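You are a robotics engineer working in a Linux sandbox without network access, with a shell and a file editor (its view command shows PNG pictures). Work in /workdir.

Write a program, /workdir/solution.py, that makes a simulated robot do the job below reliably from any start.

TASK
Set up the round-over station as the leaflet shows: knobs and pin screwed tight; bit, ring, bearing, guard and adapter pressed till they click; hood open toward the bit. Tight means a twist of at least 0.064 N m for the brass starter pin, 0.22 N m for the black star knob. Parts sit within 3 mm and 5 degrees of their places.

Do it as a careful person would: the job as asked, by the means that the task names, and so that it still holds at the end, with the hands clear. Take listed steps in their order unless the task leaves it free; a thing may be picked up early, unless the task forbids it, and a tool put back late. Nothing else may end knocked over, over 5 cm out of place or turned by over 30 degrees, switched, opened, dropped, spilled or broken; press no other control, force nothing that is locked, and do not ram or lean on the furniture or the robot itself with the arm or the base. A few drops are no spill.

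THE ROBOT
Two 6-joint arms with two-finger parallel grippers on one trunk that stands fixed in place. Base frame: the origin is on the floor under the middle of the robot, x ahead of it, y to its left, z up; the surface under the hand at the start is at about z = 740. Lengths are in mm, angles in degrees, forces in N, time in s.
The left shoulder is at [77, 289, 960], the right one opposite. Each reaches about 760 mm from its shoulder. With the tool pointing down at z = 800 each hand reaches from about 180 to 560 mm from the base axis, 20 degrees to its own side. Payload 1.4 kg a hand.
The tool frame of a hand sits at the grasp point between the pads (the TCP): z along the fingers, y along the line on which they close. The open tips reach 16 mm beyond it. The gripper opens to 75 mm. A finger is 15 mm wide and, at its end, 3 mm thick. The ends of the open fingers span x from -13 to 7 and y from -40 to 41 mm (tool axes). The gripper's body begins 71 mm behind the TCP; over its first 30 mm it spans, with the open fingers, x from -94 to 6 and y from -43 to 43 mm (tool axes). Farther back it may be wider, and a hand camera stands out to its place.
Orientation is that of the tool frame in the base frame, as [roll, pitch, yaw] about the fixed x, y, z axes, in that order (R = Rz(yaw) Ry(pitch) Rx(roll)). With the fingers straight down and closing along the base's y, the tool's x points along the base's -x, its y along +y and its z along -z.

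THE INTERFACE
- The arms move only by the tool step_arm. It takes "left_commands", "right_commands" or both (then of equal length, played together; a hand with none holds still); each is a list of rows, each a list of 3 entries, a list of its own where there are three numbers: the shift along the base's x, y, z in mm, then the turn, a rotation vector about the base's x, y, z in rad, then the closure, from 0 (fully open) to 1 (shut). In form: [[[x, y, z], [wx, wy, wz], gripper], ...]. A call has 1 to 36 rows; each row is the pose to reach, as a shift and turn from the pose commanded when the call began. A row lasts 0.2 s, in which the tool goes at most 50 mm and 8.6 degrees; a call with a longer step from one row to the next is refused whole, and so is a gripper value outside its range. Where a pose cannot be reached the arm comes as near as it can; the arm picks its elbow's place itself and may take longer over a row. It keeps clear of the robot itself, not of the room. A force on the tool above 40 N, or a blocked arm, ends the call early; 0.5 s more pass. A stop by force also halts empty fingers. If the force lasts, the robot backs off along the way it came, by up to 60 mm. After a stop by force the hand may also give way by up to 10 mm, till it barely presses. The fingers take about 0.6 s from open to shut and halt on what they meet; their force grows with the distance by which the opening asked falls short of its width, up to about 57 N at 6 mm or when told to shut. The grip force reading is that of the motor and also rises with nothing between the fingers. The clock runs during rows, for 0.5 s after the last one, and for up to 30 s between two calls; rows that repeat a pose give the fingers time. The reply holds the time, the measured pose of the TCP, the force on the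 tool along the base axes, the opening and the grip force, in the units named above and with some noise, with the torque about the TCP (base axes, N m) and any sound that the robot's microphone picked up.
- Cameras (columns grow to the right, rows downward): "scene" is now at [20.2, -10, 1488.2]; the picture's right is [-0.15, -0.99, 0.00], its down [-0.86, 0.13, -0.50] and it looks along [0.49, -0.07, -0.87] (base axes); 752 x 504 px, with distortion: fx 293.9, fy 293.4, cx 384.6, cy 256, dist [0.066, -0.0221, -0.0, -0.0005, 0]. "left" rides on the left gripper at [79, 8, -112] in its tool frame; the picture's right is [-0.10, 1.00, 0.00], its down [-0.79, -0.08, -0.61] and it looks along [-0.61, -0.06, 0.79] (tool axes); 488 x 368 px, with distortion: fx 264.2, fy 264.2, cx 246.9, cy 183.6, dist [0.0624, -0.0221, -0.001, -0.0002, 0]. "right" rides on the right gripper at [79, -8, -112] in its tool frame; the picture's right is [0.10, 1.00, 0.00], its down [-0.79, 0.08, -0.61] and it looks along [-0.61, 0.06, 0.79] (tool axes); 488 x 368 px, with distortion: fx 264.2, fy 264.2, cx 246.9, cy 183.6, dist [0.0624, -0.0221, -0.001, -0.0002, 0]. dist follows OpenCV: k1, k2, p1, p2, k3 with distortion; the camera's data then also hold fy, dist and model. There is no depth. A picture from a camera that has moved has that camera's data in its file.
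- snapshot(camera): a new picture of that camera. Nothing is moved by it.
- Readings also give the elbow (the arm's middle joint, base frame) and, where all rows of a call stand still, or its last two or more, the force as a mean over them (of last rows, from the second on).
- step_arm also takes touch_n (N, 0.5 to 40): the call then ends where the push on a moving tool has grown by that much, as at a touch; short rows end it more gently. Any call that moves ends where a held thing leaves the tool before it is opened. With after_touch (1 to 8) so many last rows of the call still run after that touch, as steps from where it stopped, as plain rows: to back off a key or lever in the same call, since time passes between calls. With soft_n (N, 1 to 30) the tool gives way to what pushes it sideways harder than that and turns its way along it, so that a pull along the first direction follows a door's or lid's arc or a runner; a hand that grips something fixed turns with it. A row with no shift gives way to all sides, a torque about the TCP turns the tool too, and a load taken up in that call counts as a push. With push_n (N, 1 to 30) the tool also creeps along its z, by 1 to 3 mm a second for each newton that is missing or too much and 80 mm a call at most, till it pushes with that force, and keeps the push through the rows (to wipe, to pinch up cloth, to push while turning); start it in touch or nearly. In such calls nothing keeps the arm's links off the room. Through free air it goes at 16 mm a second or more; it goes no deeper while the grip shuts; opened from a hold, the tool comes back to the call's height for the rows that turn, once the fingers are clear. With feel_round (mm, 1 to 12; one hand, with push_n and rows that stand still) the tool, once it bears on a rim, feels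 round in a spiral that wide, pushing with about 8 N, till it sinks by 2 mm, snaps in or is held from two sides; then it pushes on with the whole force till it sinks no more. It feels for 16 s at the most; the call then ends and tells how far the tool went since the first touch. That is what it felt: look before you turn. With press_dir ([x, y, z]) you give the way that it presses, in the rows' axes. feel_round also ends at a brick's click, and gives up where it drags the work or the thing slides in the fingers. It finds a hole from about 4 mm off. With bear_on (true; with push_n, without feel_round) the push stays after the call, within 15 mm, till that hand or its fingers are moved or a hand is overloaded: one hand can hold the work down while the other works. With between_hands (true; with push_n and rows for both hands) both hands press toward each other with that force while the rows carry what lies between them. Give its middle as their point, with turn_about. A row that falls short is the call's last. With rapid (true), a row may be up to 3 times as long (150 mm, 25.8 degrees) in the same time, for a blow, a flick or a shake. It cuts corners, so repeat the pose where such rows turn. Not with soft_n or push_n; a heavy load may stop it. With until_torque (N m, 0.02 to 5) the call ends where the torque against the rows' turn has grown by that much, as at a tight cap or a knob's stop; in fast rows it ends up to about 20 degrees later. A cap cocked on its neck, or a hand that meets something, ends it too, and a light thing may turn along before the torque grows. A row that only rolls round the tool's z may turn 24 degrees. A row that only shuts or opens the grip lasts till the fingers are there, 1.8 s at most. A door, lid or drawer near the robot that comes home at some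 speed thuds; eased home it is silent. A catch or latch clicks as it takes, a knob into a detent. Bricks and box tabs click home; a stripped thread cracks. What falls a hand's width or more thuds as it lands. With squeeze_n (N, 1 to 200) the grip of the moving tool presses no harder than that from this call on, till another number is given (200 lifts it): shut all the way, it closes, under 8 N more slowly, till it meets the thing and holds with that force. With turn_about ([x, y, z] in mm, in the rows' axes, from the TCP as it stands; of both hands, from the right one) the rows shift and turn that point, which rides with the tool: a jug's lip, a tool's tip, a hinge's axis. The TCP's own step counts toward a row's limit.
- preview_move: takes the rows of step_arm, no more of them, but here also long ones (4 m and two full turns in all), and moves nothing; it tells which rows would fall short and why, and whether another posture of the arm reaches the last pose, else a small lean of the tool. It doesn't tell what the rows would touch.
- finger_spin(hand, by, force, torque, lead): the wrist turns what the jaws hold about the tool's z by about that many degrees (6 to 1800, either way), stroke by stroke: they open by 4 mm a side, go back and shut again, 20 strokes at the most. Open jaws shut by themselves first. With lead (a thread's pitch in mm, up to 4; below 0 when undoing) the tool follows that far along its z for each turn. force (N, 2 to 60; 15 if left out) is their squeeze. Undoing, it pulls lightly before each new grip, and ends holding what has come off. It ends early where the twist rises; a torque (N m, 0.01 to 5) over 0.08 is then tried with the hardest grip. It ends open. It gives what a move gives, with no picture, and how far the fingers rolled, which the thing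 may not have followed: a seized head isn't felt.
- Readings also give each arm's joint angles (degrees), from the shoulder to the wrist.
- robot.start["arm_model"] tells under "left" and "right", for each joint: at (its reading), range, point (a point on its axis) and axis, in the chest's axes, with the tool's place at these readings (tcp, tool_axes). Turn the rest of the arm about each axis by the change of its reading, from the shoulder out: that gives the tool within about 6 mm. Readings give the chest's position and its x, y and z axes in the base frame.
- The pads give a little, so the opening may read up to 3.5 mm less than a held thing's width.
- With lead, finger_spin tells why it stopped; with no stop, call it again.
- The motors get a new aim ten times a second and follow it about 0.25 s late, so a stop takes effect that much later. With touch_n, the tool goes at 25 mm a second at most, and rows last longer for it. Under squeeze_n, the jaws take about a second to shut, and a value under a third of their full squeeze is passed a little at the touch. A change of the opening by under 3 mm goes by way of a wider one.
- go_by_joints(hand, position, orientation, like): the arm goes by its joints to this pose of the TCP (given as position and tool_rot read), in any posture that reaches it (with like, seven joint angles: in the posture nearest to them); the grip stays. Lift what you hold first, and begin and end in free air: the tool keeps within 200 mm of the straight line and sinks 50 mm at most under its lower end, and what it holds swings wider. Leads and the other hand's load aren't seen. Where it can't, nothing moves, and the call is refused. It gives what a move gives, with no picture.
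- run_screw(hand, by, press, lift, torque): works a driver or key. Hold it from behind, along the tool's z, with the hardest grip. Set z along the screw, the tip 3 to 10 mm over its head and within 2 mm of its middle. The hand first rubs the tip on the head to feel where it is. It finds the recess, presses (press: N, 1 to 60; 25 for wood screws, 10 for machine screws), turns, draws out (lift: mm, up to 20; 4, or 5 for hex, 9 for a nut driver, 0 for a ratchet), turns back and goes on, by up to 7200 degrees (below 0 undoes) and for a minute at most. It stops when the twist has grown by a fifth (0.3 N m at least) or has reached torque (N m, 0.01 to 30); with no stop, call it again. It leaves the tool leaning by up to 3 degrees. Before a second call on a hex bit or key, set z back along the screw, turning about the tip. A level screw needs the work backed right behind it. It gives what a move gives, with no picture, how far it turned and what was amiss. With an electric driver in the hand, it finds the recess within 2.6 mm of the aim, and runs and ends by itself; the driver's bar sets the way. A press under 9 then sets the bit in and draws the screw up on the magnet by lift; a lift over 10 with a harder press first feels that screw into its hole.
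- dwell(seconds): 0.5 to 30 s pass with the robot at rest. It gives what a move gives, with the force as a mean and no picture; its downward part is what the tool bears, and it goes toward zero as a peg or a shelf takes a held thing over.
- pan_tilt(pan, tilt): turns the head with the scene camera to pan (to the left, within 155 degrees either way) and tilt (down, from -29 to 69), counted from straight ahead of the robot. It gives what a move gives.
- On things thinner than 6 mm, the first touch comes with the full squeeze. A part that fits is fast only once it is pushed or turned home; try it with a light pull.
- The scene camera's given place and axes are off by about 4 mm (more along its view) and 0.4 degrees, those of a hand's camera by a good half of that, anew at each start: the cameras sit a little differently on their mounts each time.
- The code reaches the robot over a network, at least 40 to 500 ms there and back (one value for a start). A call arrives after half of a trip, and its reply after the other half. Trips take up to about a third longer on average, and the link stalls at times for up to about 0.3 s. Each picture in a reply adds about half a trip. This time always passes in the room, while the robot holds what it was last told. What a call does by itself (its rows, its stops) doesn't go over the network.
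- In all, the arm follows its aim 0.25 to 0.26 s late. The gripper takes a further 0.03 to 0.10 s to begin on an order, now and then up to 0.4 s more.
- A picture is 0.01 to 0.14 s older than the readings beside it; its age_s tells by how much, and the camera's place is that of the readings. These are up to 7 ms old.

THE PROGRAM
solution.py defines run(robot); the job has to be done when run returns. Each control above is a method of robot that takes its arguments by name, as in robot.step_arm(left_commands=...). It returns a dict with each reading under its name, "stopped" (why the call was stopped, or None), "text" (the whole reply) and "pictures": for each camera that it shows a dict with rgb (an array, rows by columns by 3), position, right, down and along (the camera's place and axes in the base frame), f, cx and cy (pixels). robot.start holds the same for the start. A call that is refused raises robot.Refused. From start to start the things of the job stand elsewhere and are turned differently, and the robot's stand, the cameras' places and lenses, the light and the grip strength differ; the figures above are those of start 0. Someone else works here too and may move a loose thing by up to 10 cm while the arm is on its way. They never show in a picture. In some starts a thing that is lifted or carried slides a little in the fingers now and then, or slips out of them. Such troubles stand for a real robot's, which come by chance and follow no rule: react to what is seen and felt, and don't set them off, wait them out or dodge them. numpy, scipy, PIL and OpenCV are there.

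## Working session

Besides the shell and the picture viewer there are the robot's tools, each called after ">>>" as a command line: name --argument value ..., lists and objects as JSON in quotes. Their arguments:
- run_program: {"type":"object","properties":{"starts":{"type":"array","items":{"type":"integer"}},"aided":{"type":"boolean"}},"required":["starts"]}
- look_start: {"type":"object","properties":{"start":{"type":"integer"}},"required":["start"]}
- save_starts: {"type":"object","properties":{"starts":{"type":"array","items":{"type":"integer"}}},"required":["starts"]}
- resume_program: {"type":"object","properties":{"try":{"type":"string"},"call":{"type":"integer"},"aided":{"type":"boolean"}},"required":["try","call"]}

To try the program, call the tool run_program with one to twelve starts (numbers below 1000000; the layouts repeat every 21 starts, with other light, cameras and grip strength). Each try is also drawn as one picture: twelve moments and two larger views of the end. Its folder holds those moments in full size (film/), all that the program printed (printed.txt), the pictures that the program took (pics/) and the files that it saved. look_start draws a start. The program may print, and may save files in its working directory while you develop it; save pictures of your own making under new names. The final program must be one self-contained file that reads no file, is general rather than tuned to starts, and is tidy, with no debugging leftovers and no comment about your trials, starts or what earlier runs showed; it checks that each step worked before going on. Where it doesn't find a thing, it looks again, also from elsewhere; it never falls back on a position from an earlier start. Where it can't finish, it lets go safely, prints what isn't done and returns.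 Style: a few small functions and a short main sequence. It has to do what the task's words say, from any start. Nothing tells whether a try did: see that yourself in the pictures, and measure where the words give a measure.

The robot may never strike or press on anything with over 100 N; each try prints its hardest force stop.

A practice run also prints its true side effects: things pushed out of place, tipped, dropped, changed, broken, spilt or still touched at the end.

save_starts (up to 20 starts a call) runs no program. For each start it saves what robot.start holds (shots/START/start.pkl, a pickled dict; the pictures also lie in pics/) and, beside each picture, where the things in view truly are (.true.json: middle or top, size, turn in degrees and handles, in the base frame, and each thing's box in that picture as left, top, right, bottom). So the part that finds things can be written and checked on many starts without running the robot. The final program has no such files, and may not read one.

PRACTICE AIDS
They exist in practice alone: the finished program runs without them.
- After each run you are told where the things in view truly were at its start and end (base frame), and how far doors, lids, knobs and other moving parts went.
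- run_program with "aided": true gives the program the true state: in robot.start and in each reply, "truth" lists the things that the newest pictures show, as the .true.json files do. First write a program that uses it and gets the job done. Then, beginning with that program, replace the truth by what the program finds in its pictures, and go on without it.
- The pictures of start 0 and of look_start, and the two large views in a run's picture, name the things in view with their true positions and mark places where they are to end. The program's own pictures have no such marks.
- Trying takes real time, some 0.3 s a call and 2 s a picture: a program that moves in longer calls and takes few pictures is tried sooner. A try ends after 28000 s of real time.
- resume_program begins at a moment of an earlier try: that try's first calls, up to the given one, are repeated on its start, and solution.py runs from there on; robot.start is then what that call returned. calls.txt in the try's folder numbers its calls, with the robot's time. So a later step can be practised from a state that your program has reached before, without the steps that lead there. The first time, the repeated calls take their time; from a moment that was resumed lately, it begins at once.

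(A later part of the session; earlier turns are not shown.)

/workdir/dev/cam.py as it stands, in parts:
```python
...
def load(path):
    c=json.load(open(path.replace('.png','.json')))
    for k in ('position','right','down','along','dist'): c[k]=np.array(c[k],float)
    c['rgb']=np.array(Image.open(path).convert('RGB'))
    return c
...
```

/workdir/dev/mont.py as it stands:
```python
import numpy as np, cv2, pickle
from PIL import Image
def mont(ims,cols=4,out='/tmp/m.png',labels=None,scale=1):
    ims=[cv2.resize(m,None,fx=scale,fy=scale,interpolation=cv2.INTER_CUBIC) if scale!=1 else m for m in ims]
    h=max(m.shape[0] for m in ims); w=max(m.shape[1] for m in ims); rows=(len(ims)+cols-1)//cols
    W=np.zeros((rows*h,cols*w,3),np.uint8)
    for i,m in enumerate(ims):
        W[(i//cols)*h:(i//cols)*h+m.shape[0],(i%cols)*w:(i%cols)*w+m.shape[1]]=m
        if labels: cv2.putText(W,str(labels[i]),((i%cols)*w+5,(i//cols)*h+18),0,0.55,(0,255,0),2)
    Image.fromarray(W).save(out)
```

```bash
cd /workdir; d=$(ls -d runs/* | tail -1); grep -v -E "^(right|chest|head|left_elbow|left joints)" $d/printed.txt; python3 - <<E
import sys; sys.path.insert(0,'/workdir/dev')
from mont import *
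L=pickle.load(open('$d/log.pkl','rb'))
T=[(i,l) for i,l in enumerate(L) if 'pic' in l and ('side' in l['tag'] or (l['tag']=='snap fingers' and l['hand']=='left' and i%4==0))]
mont([np.clip(l['pic']['rgb'][::-1,::-1]*1.4,0,255).astype(np.uint8) for i,l in T],3,'/tmp/m.png',[i for i,l in T],1.3)
E
```

```text
0 74.8 0.1
0.25 56.1 0.1
0.5 38.0 0.0
0.75 19.0 0.0
1 0.0 42.2
0 75.1 0.1
0.25 56.0 0.1
0.5 38.0 0.0
0.75 19.2 0.1
1 0.2 42.1
0 0.25>-2.76 0.50>-2.42 0.75>-2.19 1.00>-1.94 1.50>-1.34 2.00>-0.89 2.50>-0.34 2.25>-0.60 2.00>-0.67 1.75>-1.04 1.50>-1.31 1.00>-1.83 0.50>-2.20 0.00>-2.82 -0.50>-3.35 -1.00>-3.92 -1.00>-3.92 0.00>-3.01 [-3.  -6.2  9.4 -2.2 -1.   0.8]
1 0.25>-6.32 0.50>-6.08 0.75>-6.03 1.00>-5.77 1.50>-5.34 2.00>-4.81 2.50>-4.07 2.25>-4.12 2.00>-4.13 1.75>-4.18 1.50>-4.42 1.00>-4.84 0.50>-5.49 0.00>-5.97 -0.50>-6.41 -1.00>-6.70 -1.00>-6.92 0.00>-6.75 [-2.8 -6.8  9.7 -2.4 -0.9  0.8]
2 0.25>10.31 0.50>10.32 0.75>10.16 1.00>10.15 1.50>11.01 2.00>11.02 2.50>12.03 2.25>11.78 2.00>10.88 1.75>11.21 1.50>11.10 1.00>10.45 0.50>9.95 0.00>9.48 -0.50>8.76 -1.00>8.56 -1.00>8.48 0.00>9.35 [-2.7 -6.3  9.3 -2.4 -0.9  0.9]
3 0.25>-2.34 0.50>-2.39 0.75>-1.91 1.00>-1.72 1.50>-1.18 2.00>-0.84 2.50>-0.55 2.25>-0.22 2.00>-0.22 1.75>-0.32 1.50>-0.41 1.00>-0.57 0.50>-0.91 0.00>-1.61 -0.50>-2.25 -1.00>-2.98 -1.00>-2.94 0.00>-3.07 [-3.1 -6.3  9.5 -3.1 -1.   0.9]
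4 0.25>-0.78 0.50>-0.80 0.75>-0.81 1.00>0.01 1.50>0.13 2.00>0.43 2.50>0.94 2.25>1.24 2.00>1.20 1.75>1.24 1.50>1.04 1.00>1.05 0.50>0.44 0.00>-0.30 -0.50>-0.76 -1.00>-1.49 -1.00>-1.59 0.00>-1.14 [-2.9 -6.3  9.4 -2.5 -1.1  1. ]
5 0.25>0.94 0.50>0.93 0.75>1.33 1.00>1.30 1.50>1.73 2.00>2.21 2.50>2.86 2.25>2.88 2.00>2.82 1.75>2.80 1.50>2.82 1.00>2.56 0.50>1.95 0.00>1.55 -0.50>1.19 -1.00>0.52 -1.00>0.41 0.00>0.53 [-2.9 -6.3  9.8 -2.6 -1.1  0.5]
820 [424.1  53.9 826.7] [0.9, 0.6, -0.1] [-0.02, 0.02, -0.01] [ 2.8  6.7 -9.7  2.3  1.  -0.7]
810 [424.5  54.6 815.6] [0.5, 0.4, 0.7] [0.02, 0.05, 0.0] [ 2.9  6.5 -9.7  2.5  1.  -0.7]
805 [424.2  53.8 810.7] [-1.0, 0.4, 0.6] [-0.03, 0.03, -0.03] [ 2.8  6.5 -9.7  2.7  1.  -0.7]
800 [424.8  53.6 806. ] [-1.2, 0.0, 0.3] [-0.04, 0.02, -0.01] [ 2.9  6.3 -9.5  2.4  1.  -0.7]
797 [424.5  53.  802.9] [-0.9, -0.3, 1.5] [0.0, 0.0, 0.0] [ 2.8  6.3 -9.4  2.6  1.  -0.7]
794 [425.2  53.6 799.7] [1.0, -0.1, 0.7] [-0.02, -0.01, 0.0] [ 2.9  6.2 -9.4  2.7  1.  -0.7]
791 [425.2  53.5 796.6] [0.4, 1.1, 0.7] [0.04, 0.0, 0.03] [ 2.9  6.2 -9.5  2.7  1.  -0.7]
788 [424.8  53.2 795.3] [-1.8, 1.5, 7.8] [0.0, 0.05, -0.03] [ 2.8  6.4 -9.3  2.3  1.  -0.7]
785 [424.6  53.4 794.7] [-3.9, 2.1, 13.6] [0.03, 0.05, -0.05] [ 2.8  6.6 -9.2  1.9  1.  -0.7]
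782 [425.   54.1 794.1] [-3.6, 1.2, 19.9] [0.04, 0.08, -0.01] [ 2.9  7.  -9.1  1.5  0.9 -0.7]
779 [424.9  54.4 793.5] [-5.6, 4.3, 24.0] [0.06, 0.06, 0.0] [ 2.9  7.2 -9.   1.1  0.9 -0.7]
776 [424.5  54.1 792.8] [-6.1, 4.4, 28.4] [0.07, 0.11, -0.02] [ 2.9  7.6 -8.9  0.7  0.9 -0.7]
773 [423.4  55.  789.6] [-7.7, 4.0, 30.4] [0.04, 0.09, -0.01] [ 2.9  7.6 -9.2  0.7  0.9 -0.7]
770 [422.9  55.2 788.1] [-7.8, 4.2, 33.3] [0.1, 0.13, -0.08] [ 2.9  7.8 -9.2  0.4  0.9 -0.7]
773 [423.3  55.1 788.9] [-7.5, 5.0, 29.4] [0.04, 0.09, -0.04] [ 2.9  7.5 -9.1  0.6  0.9 -0.7]
776 [424.1  53.7 792.2] [-7.6, 5.8, 28.6] [0.01, 0.04, -0.04] [ 2.8  7.5 -9.1  1.   0.9 -0.8]
782 [424.9  54.1 794. ] [-6.1, 3.5, 19.6] [0.03, 0.04, 0.0] [ 2.9  6.9 -9.1  1.5  0.9 -0.7]
788 [424.9  53.6 795.3] [-2.9, 1.8, 9.4] [-0.01, 0.04, -0.03] [ 2.9  6.4 -9.4  2.4  0.9 -0.7]
794 [425.3  53.5 796.7] [-0.4, -0.9, 1.3] [0.0, 0.02, 0.03] [ 2.9  5.9 -9.7  3.4  0.9 -0.7]
800 [425.3  53.9 799.9] [1.0, -1.0, -1.0] [-0.05, -0.05, -0.03] [  2.9   5.7 -10.    3.7   0.9  -0.7]
810 [424.7  53.6 810.9] [-0.2, -0.5, -0.5] [-0.01, -0.01, 0.02] [  2.8   5.9 -10.    3.5   0.9  -0.7]
STOP stopped in row 10 (left hand): the force on the tool changed by as much as was asked; the commanded pose now lies on the row's line, as far along as the tool got
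time: 250.5
left_position: [424.4, 53.7, 796.6]
left_tool_rot: [-178.8, 21.3, 148.5]
left_wrist_force: [-1.1, 0.3, 3.5]
left_wrist_torque: [-0.05, -0.04, -0.03]
left_opening: 0.0
left_finger_force: 42.4
left_joint angles: [33.7, 37.2, 0.0, 98.6, 22.8, 89.6, 2.0]
stopped in row 10 (left hand): the force on the tool changed by as much as was asked; the commanded pose now lies on the row's line, as far along as the tool got
time: 253.1
left_position: [424.7, 54.5, 795.5]
left_tool_rot: [-178.8, 21.2, 148.6]
left_wrist_force: [-3.3, 2.4, 8.5]
left_mean force: [-3.04, 1.68, 11.13]
left_wrist_torque: [0.05, 0.0, -0.04]
left_opening: 0.0
left_finger_force: 42.5
left_joint angles: [33.6, 37.4, 0.0, 98.6, 22.8, 89.6, 2.1]
time: 254.7
left_position: [424.7, 54.5, 795.4]
left_tool_rot: [-178.8, 21.2, 148.6]
left_wrist_force: [-2.2, 2.7, 8.4]
left_mean force: [-3.16, 1.69, 8.89]
left_wrist_torque: [0.01, 0.05, -0.02]
left_opening: 0.0
left_finger_force: 42.5
left_joint angles: [33.6, 37.4, 0.0, 98.6, 22.8, 89.6, 2.1]
time: 256.2
left_position: [425.4, 53.5, 809.5]
left_tool_rot: [-178.8, 21.4, 148.6]
left_wrist_force: [-1.0, 0.8, -0.8]
left_mean force: [0.13, -0.23, -0.89]
left_wrist_torque: [-0.01, -0.01, 0.01]
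left_opening: 0.0
left_finger_force: 42.7
left_joint angles: [33.6, 35.9, 0.0, 97.5, 25.2, 89.6, 2.0]
```

View /tmp/m.png

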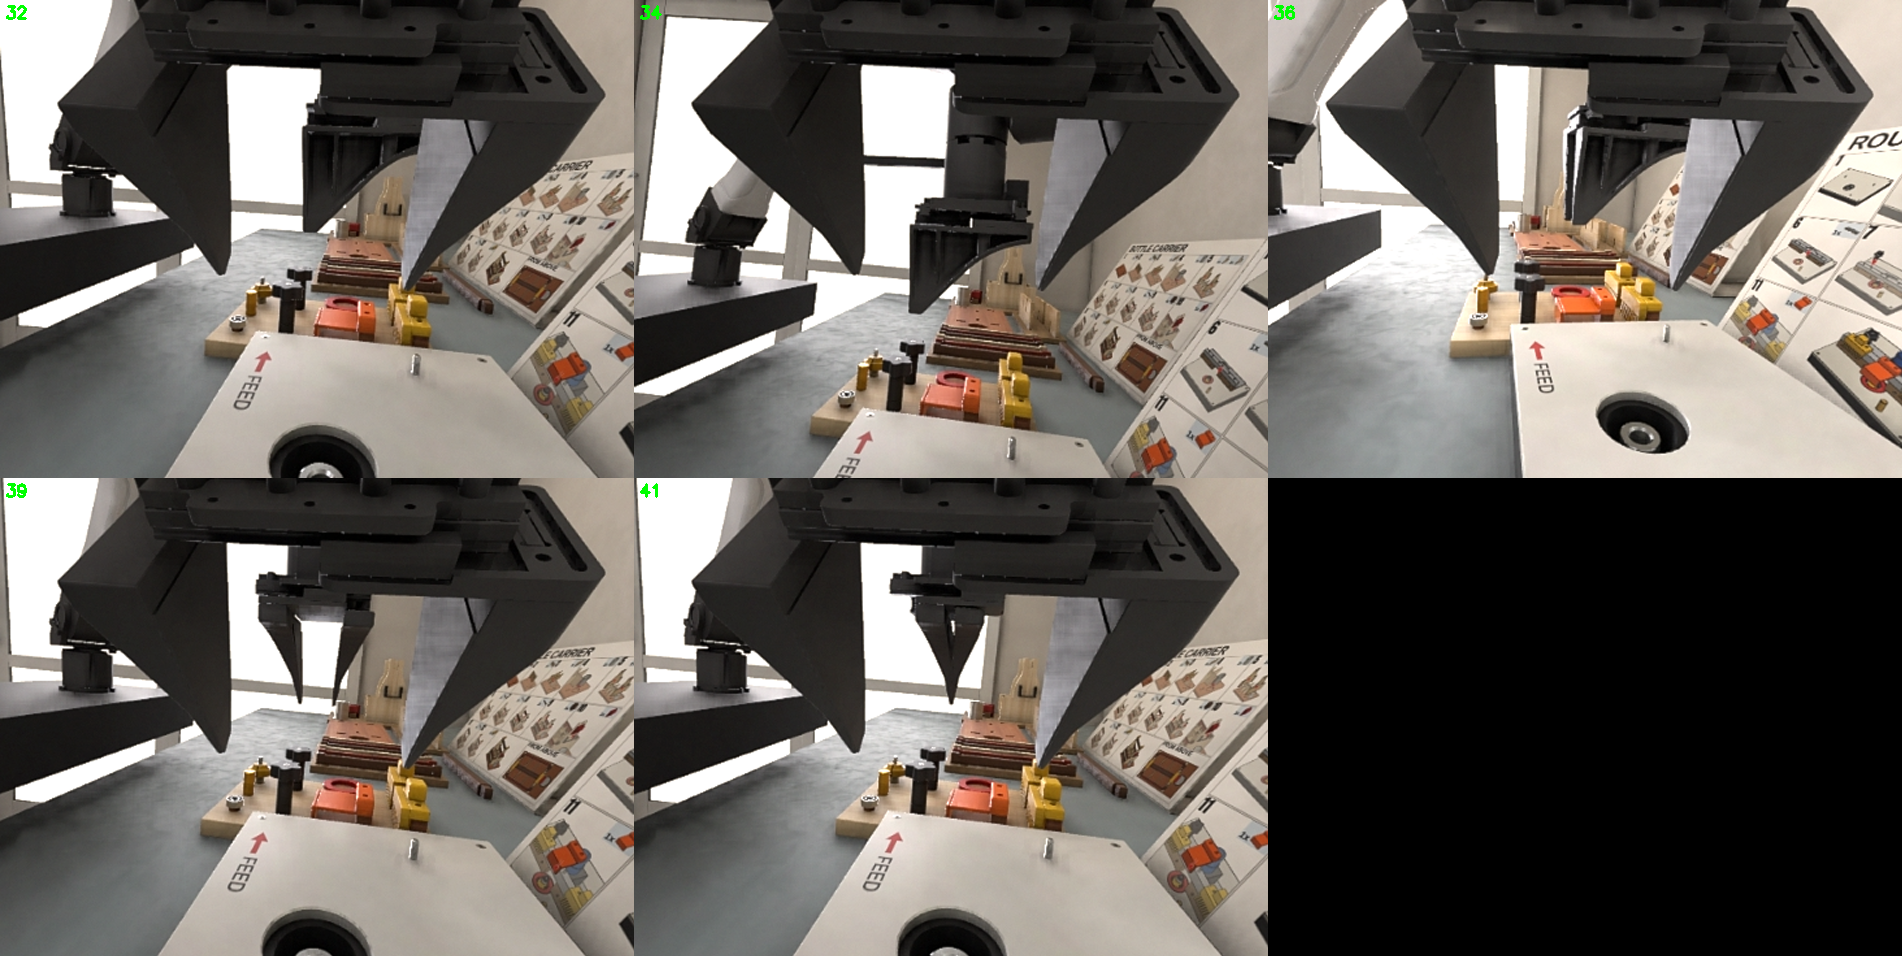

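```bash
cd /workdir; ls; ls dev runs; cat dev/base.py; cat dev/core.py
```

```text
dev
pics
runs
shots
solution.py
start0
dev:
ba1.py
ba2.pkl
ba2.py
base.py
cam.py
core.py
exp2.py
geo.py
kin.py
mont.py
show.py
survey.py

runs:
002_start2
003_start2
004_start19
005_start19
import pickle
import numpy as np
from scipy.spatial.transform import Rotation as Rot
np.set_printoptions(precision=1,suppress=True,linewidth=200)
def R_of(rpy): return Rot.from_euler('xyz', rpy, degrees=True).as_matrix()
def rv(w): return Rot.from_rotvec(w).as_matrix()
def lg(R): return Rot.from_matrix(R).as_rotvec()
DOWN=np.diag([-1.,1,-1])
def tool(yaw,pitch,roll=0): return Rot.from_euler('ZYX',[yaw,-pitch,roll],degrees=True).as_matrix()@DOWN
AX={'left':np.array([[0,0,-1],[0,1,0],[0,1,0],[0,1,0],[1,0,0],[0,0,1.]]),'right':np.array([[0,0,1],[0,1,0],[0,1,0],[0,1,0],[-1,0,0],[0,0,-1.]])}
Q0=np.radians([0,0,90,90,90,0]); LIM=np.radians([[-148,173],[-88,118],[2,175],[-88,88],[2,178],[-118,118]])
def fk(h,q):
    y=300 if h=='left' else -300
    pt=np.array([[60,y,919],[80,y,960],[80,y,1224],[325,y,1284],[325,y,1210],[325,y,1175.]])
    R=np.eye(3); t=np.zeros(3); P=[];A=[]
    for i in range(6):
        P.append(R@pt[i]+t); A.append(R@AX[h][i]); Ri=rv(AX[h][i]*(q[i]-Q0[i])); t=R@(pt[i]-Ri@pt[i])+t; R=R@Ri
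    p=R@[281,y,1043.7]+t; P=np.array(P);A=np.array(A)
    return p,R@DOWN,np.vstack([np.cross(A,p-P).T,A.T])
def ik(h,p,R,q=None):
    q=np.radians([0,30,70,60,90,0]) if q is None else q.copy()
    for it in range(60):
        p0,R0,J=fk(h,q); e=np.r_[p-p0,200*lg(R@R0.T)]
        if np.linalg.norm(e)<0.05: break
        J[3:]*=200; dq=np.linalg.solve(J.T@J+25*np.eye(6),J.T@e); dq*=min(1,0.4/np.abs(dq).max()); q=np.clip(q+dq,LIM[:,0],LIM[:,1])
    return q,np.linalg.norm(e)
def ok(h,p,R):
    q,e=ik(h,p,R); return e<0.5 and q[2]>np.radians(27) and (np.abs(q-LIM.mean(1))<(LIM[:,1]-LIM[:,0])/2-0.04).all()
class Rob:
    def __init__(s,robot):
        s.robot=robot; s.r=robot.start; s.log=[]; s.grip={'left':0,'right':0}
        s.cmd={h:(np.array(s.r[h+'_position']),R_of(s.r[h+'_tool_rot'])) for h in ('left','right')}
    def pose(s,h): return np.array(s.r[h+'_position']),R_of(s.r[h+'_tool_rot'])
    def go(s,h,p,R,g=None,n=2,hold=0,step=40,**kw):
        p=np.array(p,float); p0,R0=s.cmd[h]; w=lg(R@R0.T)
        if g is not None: s.grip[h]=g
        n=max(n,int(np.linalg.norm(w)/0.12)+1,int(np.linalg.norm(p-p0)/step)+1)
        rows=[[list((p-p0)*min(1,(i+1)/n)), list(w*min(1,(i+1)/n)), s.grip[h]] for i in range(n+hold)]
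        s.r=s.robot.step_arm(**{h+'_commands':rows},**kw); s.cmd[h]=(p,R)
        if s.r['stopped']: print('STOP',s.r['stopped'])
        s.note('go',h)
    def note(s,tag,h):
        s.log.append(dict(tag=tag,hand=h,cmd=s.cmd[h],**{k:v for k,v in s.r.items() if k!='pictures'}))
    def snap(s,cam,tag='',h=None):
        q=s.robot.snapshot(camera=cam)
        s.log.append(dict(tag='snap '+tag,hand=cam,cmd=s.cmd.get(h or cam),pic=q['pictures'][cam],last={k:v for k,v in s.r.items() if k!='pictures'},**{k:v for k,v in q.items() if k!='pictures'}))
        return q
    def save(s): pickle.dump(s.log,open('log.pkl','wb'))
import numpy as np, cv2
from scipy.spatial import ConvexHull
from scipy.spatial.transform import Rotation as Rot

def pose(p=(0,0,0), w=(0,0,0)):
    T=np.eye(4); T[:3,:3]=Rot.from_rotvec(w).as_matrix(); T[:3,3]=p; return T
def inv(T): return np.linalg.inv(T)
def carry(T,P): return P@T[:3,:3].T+T[:3,3]
def twist(T): return np.r_[T[:3,3],Rot.from_matrix(T[:3,:3]).as_rotvec()]
def unit(v): return v/(np.linalg.norm(v,axis=-1,keepdims=True)+1e-12)

def line(a,b,step=3.0):
    a,b=np.array(a,float),np.array(b,float); L=np.linalg.norm(b-a)
    n=int(max(1,min(round(L+0.013,1)/step,8+round(L+.013,1)/10)))
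    return np.c_[a+np.outer((np.arange(n)+.5)/n,b-a),np.tile(unit(b-a),(n,1))]
def loop(outline,z,step=3.0):
    P=np.c_[outline,np.full(len(outline),z)]
    return np.vstack([line(a,b,step) for a,b in zip(P,np.roll(P,-1,0))])
def circle(x,y,r,z):
    a=np.linspace(0,2*np.pi,int(10+2*round(r+.013,1)),endpoint=False); c,s=np.cos(a),np.sin(a)
    return np.c_[x+r*c,y+r*s,z+0*a,-s,c,0*a]
class Solid:
    def __init__(s,corners,colour,edges=(),bores=(),axis=None,planes=None):
        s.corners=np.array(corners,float); s.colour=colour; s.bores=bores; s.axis=axis
        s.edges=np.vstack(list(edges)+[np.zeros((0,6))])
        s.mid=(s.corners.max(0)+s.corners.min(0))/2; s.radius=np.linalg.norm(s.corners-s.mid,axis=1).max()
        s._planes=None
    @property
    def planes(s):
        if s._planes is None: s._planes=np.unique(ConvexHull(s.corners).equations.round(5),axis=0)
        return s._planes
def prism(outline,z0,z1,colour,bores=(),marks=()):
    edges=[loop(outline,z0),loop(outline,z1)]+[line((*p,z0),(*p,z1)) for p in outline]+[circle(*b,z1) for b in bores]
    return Solid([(*p,z) for p in outline for z in (z0,z1)],colour,edges+list(marks),bores)
def box(x0,x1,y0,y1,z0,z1,colour,bores=(),marks=()):
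    return prism([(x0,y0),(x1,y0),(x1,y1),(x0,y1)],z0,z1,colour,bores,marks)
def rod(x,y,r,z0,z1,colour,bore=0,marks=()):
    rims=[circle(x,y,r,z0),circle(x,y,r,z1)]
    holes=[circle(x,y,bore,z) for z in (z0,z1)] if bore else []
    return Solid(np.vstack(rims)[:,:3],colour,rims+holes+list(marks),[(x,y,bore)] if bore else [],(x,y,r,z0,z1))
def edges_of(solids,eye):
    out=[]
    for s in solids:
        out.append(s.edges)
        if s.axis:
            x,y,r,z0,z1=s.axis; d=np.hypot(eye[0]-x,eye[1]-y)
            for side in (-1,1):
                a=np.arctan2(eye[1]-y,eye[0]-x)+side*np.arccos(min(1,r/d))
                p=(x+r*np.cos(a),y+r*np.sin(a)); out.append(line((*p,z0),(*p,z1),2.0))
    return np.vstack(out)
def cast(bodies,eye,rays):
    """first hit: depth, colour, normal"""
    depth=np.full(len(rays),np.inf); colour=np.full((len(rays),3),np.nan); normal=np.zeros((len(rays),3))
    for T,solids in bodies:
        o=carry(inv(T),eye); D=rays@T[:3,:3]
        for s in solids:
            m=s.mid-o; k=np.flatnonzero(m@m-(D@m)**2<s.radius**2)
            if not len(k): continue
            n=s.planes[:,:3]; den=D[k]@n.T; den[np.abs(den)<1e-9]=1e-9
            t=-(n@o+s.planes[:,3])/den
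            near=np.where(den<0,t,-np.inf); face=near.argmax(1); t0=near.max(1); t1=np.where(den>0,t,np.inf).min(1)
            hit=(t0<t1)&(t0>0); N=n[face]
            for x,y,r in s.bores:
                a=o[:2]+D[k,:2]*t0[:,None]-(x,y); inside=np.hypot(*a.T)<r
                d=D[k,:2]; A=(d*d).sum(1)+1e-12; B=(a*d).sum(1)
                out=(-B+np.sqrt(np.maximum(B*B-A*((a*a).sum(1)-r*r),0)))/A
                t0=np.where(inside,t0+out,t0); hit&=t0<t1
                N=np.where(inside[:,None],np.c_[-(a+d*out[:,None])/r,0*out],N)
            hit&=t0<depth[k]; k=k[hit]
            depth[k]=t0[hit]; colour[k]=s.colour; normal[k]=N[hit]@T[:3,:3].T
    return depth,colour,normal
class Cam:
    def __init__(s,pic):
        s.rgb=pic['rgb'].astype(np.float32); s.h,s.w=s.rgb.shape[:2]
        s.f=np.array([pic['f'],pic['fy']]); s.c=np.array([pic['cx'],pic['cy']]); s.dist=np.array(pic['dist'],float)
        s.T=np.eye(4); s.T[:3,:3]=Rot.from_matrix(np.array([pic['right'],pic['down'],pic['along']]).T).as_matrix(); s.T[:3,3]=pic['position']
    def pixel(s,Q):
        z=np.maximum(Q[...,2],1e-3); x=np.clip(Q[...,0]/z,-1.7,1.7); y=np.clip(Q[...,1]/z,-1.2,1.2)
        k1,k2,p1,p2,k3=s.dist; r=x*x+y*y; g=1+r*(k1+r*(k2+r*k3))
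        return np.stack([x*g+2*p1*x*y+p2*(r+2*x*x),y*g+p1*(r+2*y*y)+2*p2*x*y],-1)*s.f+s.c
    def rays(s,uv):
        K=np.array([[s.f[0],0,s.c[0]],[0,s.f[1],s.c[1]],[0,0,1]])
        n=cv2.undistortPoints(np.asarray(uv,float).reshape(-1,1,2),K,s.dist).reshape(-1,2)
        return unit(np.c_[n,np.ones(len(n))])
def visible(cam,Tc,bodies,E,side=1.3):
    """E: world edge samples. returns idx, uv, normal, expected step (nan unknown)"""
    W=inv(Tc); Q=carry(W,E[:,:3]); uv=cam.pixel(Q)
    t=cam.pixel(carry(W,E[:,:3]+0.5*E[:,3:]))-uv; tl=np.linalg.norm(t,axis=1)
    k=np.flatnonzero((Q[:,2]>30)&(uv>3).all(1)&(uv<(cam.w-4,cam.h-4)).all(1)&(tl*Q[:,2]/cam.f[0]>0.1))
    if not len(k): return k,np.zeros((0,2)),np.zeros((0,2)),np.zeros((0,3))
    uv=uv[k]; n=unit(t[k])[:,::-1]*(1,-1); rng=np.linalg.norm(Q[k],axis=1)
    rays=np.vstack([unit(Q[k]),cam.rays(uv+side*n),cam.rays(uv-side*n)])@Tc[:3,:3].T
    d,c,N=[a.reshape(3,len(k),-1) for a in cast(bodies,Tc[:3,3],rays)]
    d=d[...,0]
    seen=(d[0]>rng-1.0)&(d[1]>rng-12)&(d[2]>rng-12)
    shade=0.8+0.2*N[...,2:]
    step=c[1]*shade[1]-c[2]*shade[2]
    step[np.abs(c[1]-c[2]).sum(1)==0]=np.nan
    return k[seen],uv[seen],n[seen],step[seen]
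def profiles(cam,uv,n,step,R):
    s=np.arange(-R-1,R+1.01,0.5); t=n[:,::-1]*(1,-1)
    I=0
    for o in (-0.8,0,0.8):
        p=(uv[:,None]+s[None,:,None]*n[:,None]+o*t[:,None]).astype(np.float32)
        I=I+cv2.remap(cam.rgb,p[...,0],p[...,1],cv2.INTER_CUBIC,borderMode=cv2.BORDER_REPLICATE)/3
    g=(I[:,4:]+I[:,3:-1]-I[:,:-4]-I[:,1:-3])/3
    mag=np.linalg.norm(g,axis=2)
    known=np.linalg.norm(np.nan_to_num(step),axis=1)>35
    dot=(g*unit(np.nan_to_num(step))[:,None]).sum(2)
    return np.where(known[:,None],np.maximum(dot,0)*np.clip(dot/(mag+1e-6)*1.4,0,1),mag),s[2:-2],known
def peaks(prof,s,centre,sigma,floor=4):
    m=prof[:,1:-1]; is_peak=(m>=prof[:,:-2])&(m>prof[:,2:])&(m>floor)
    sc=np.where(is_peak,m/(m+15)*np.exp(-0.5*((s[1:-1]-centre[:,None])/sigma)**2),0)
    j=sc.argmax(1); i=np.arange(len(j)); a,b,c=prof[i,j],prof[i,j+1],prof[i,j+2]
    off=s[j+1]+0.25*(a-c)/np.minimum(a-2*b+c,-1e-6)
    return np.where(sc[i,j]>0,off,0),np.where(sc[i,j]>0,b/(b+15),0)
def cam_jac(cam,Q,n):
    """d(normal offset)/d(twist of the point in the camera frame)"""
    z=Q[:,2]; g=np.c_[n*cam.f/z[:,None],-((n*cam.f*Q[:,:2]).sum(1))/z**2]
    return np.c_[g,np.cross(Q,g)]
def field(cam,sigma):
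    if not hasattr(cam,'raw'):
        I=cv2.GaussianBlur(cam.rgb,(0,0),0.7)
        gx,gy=cv2.Sobel(I,-1,1,0,scale=.25),cv2.Sobel(I,-1,0,1,scale=.25)
        e=(gx*gx+gy*gy).sum(2); k=1/(np.sqrt(e)+20)
        cam.raw=np.dstack([gx*k[...,None],gy*k[...,None],(gx*gx-gy*gy).sum(2)*k*k,2*(gx*gy).sum(2)*k*k])
        if hasattr(cam,'mask'): cam.raw[cam.mask]=0
    F=np.dstack([cv2.GaussianBlur(cam.raw[...,i:i+4],(0,0),sigma) for i in (0,4)])*np.sqrt(1+sigma**2/2)
    F[0]=F[-1]=0; F[:,0]=F[:,-1]=0
    return F
def weights(n,step):
    known=np.linalg.norm(np.nan_to_num(step),axis=1)>35; d=unit(np.nan_to_num(step))*known[:,None]
    u=np.where(known,0.3,1.0)
    return np.c_[d*n[:,:1],d*n[:,1:],u*(n[:,0]**2-n[:,1]**2),u*2*n[:,0]*n[:,1]].astype(np.float32)
def response(F,uv,W):
    u=np.clip(np.rint(uv[...,0]),0,F.shape[1]-1).astype(int); v=np.clip(np.rint(uv[...,1]),0,F.shape[0]-1).astype(int)
    return np.einsum('hnk,nk->h',F[v,u],W)
```

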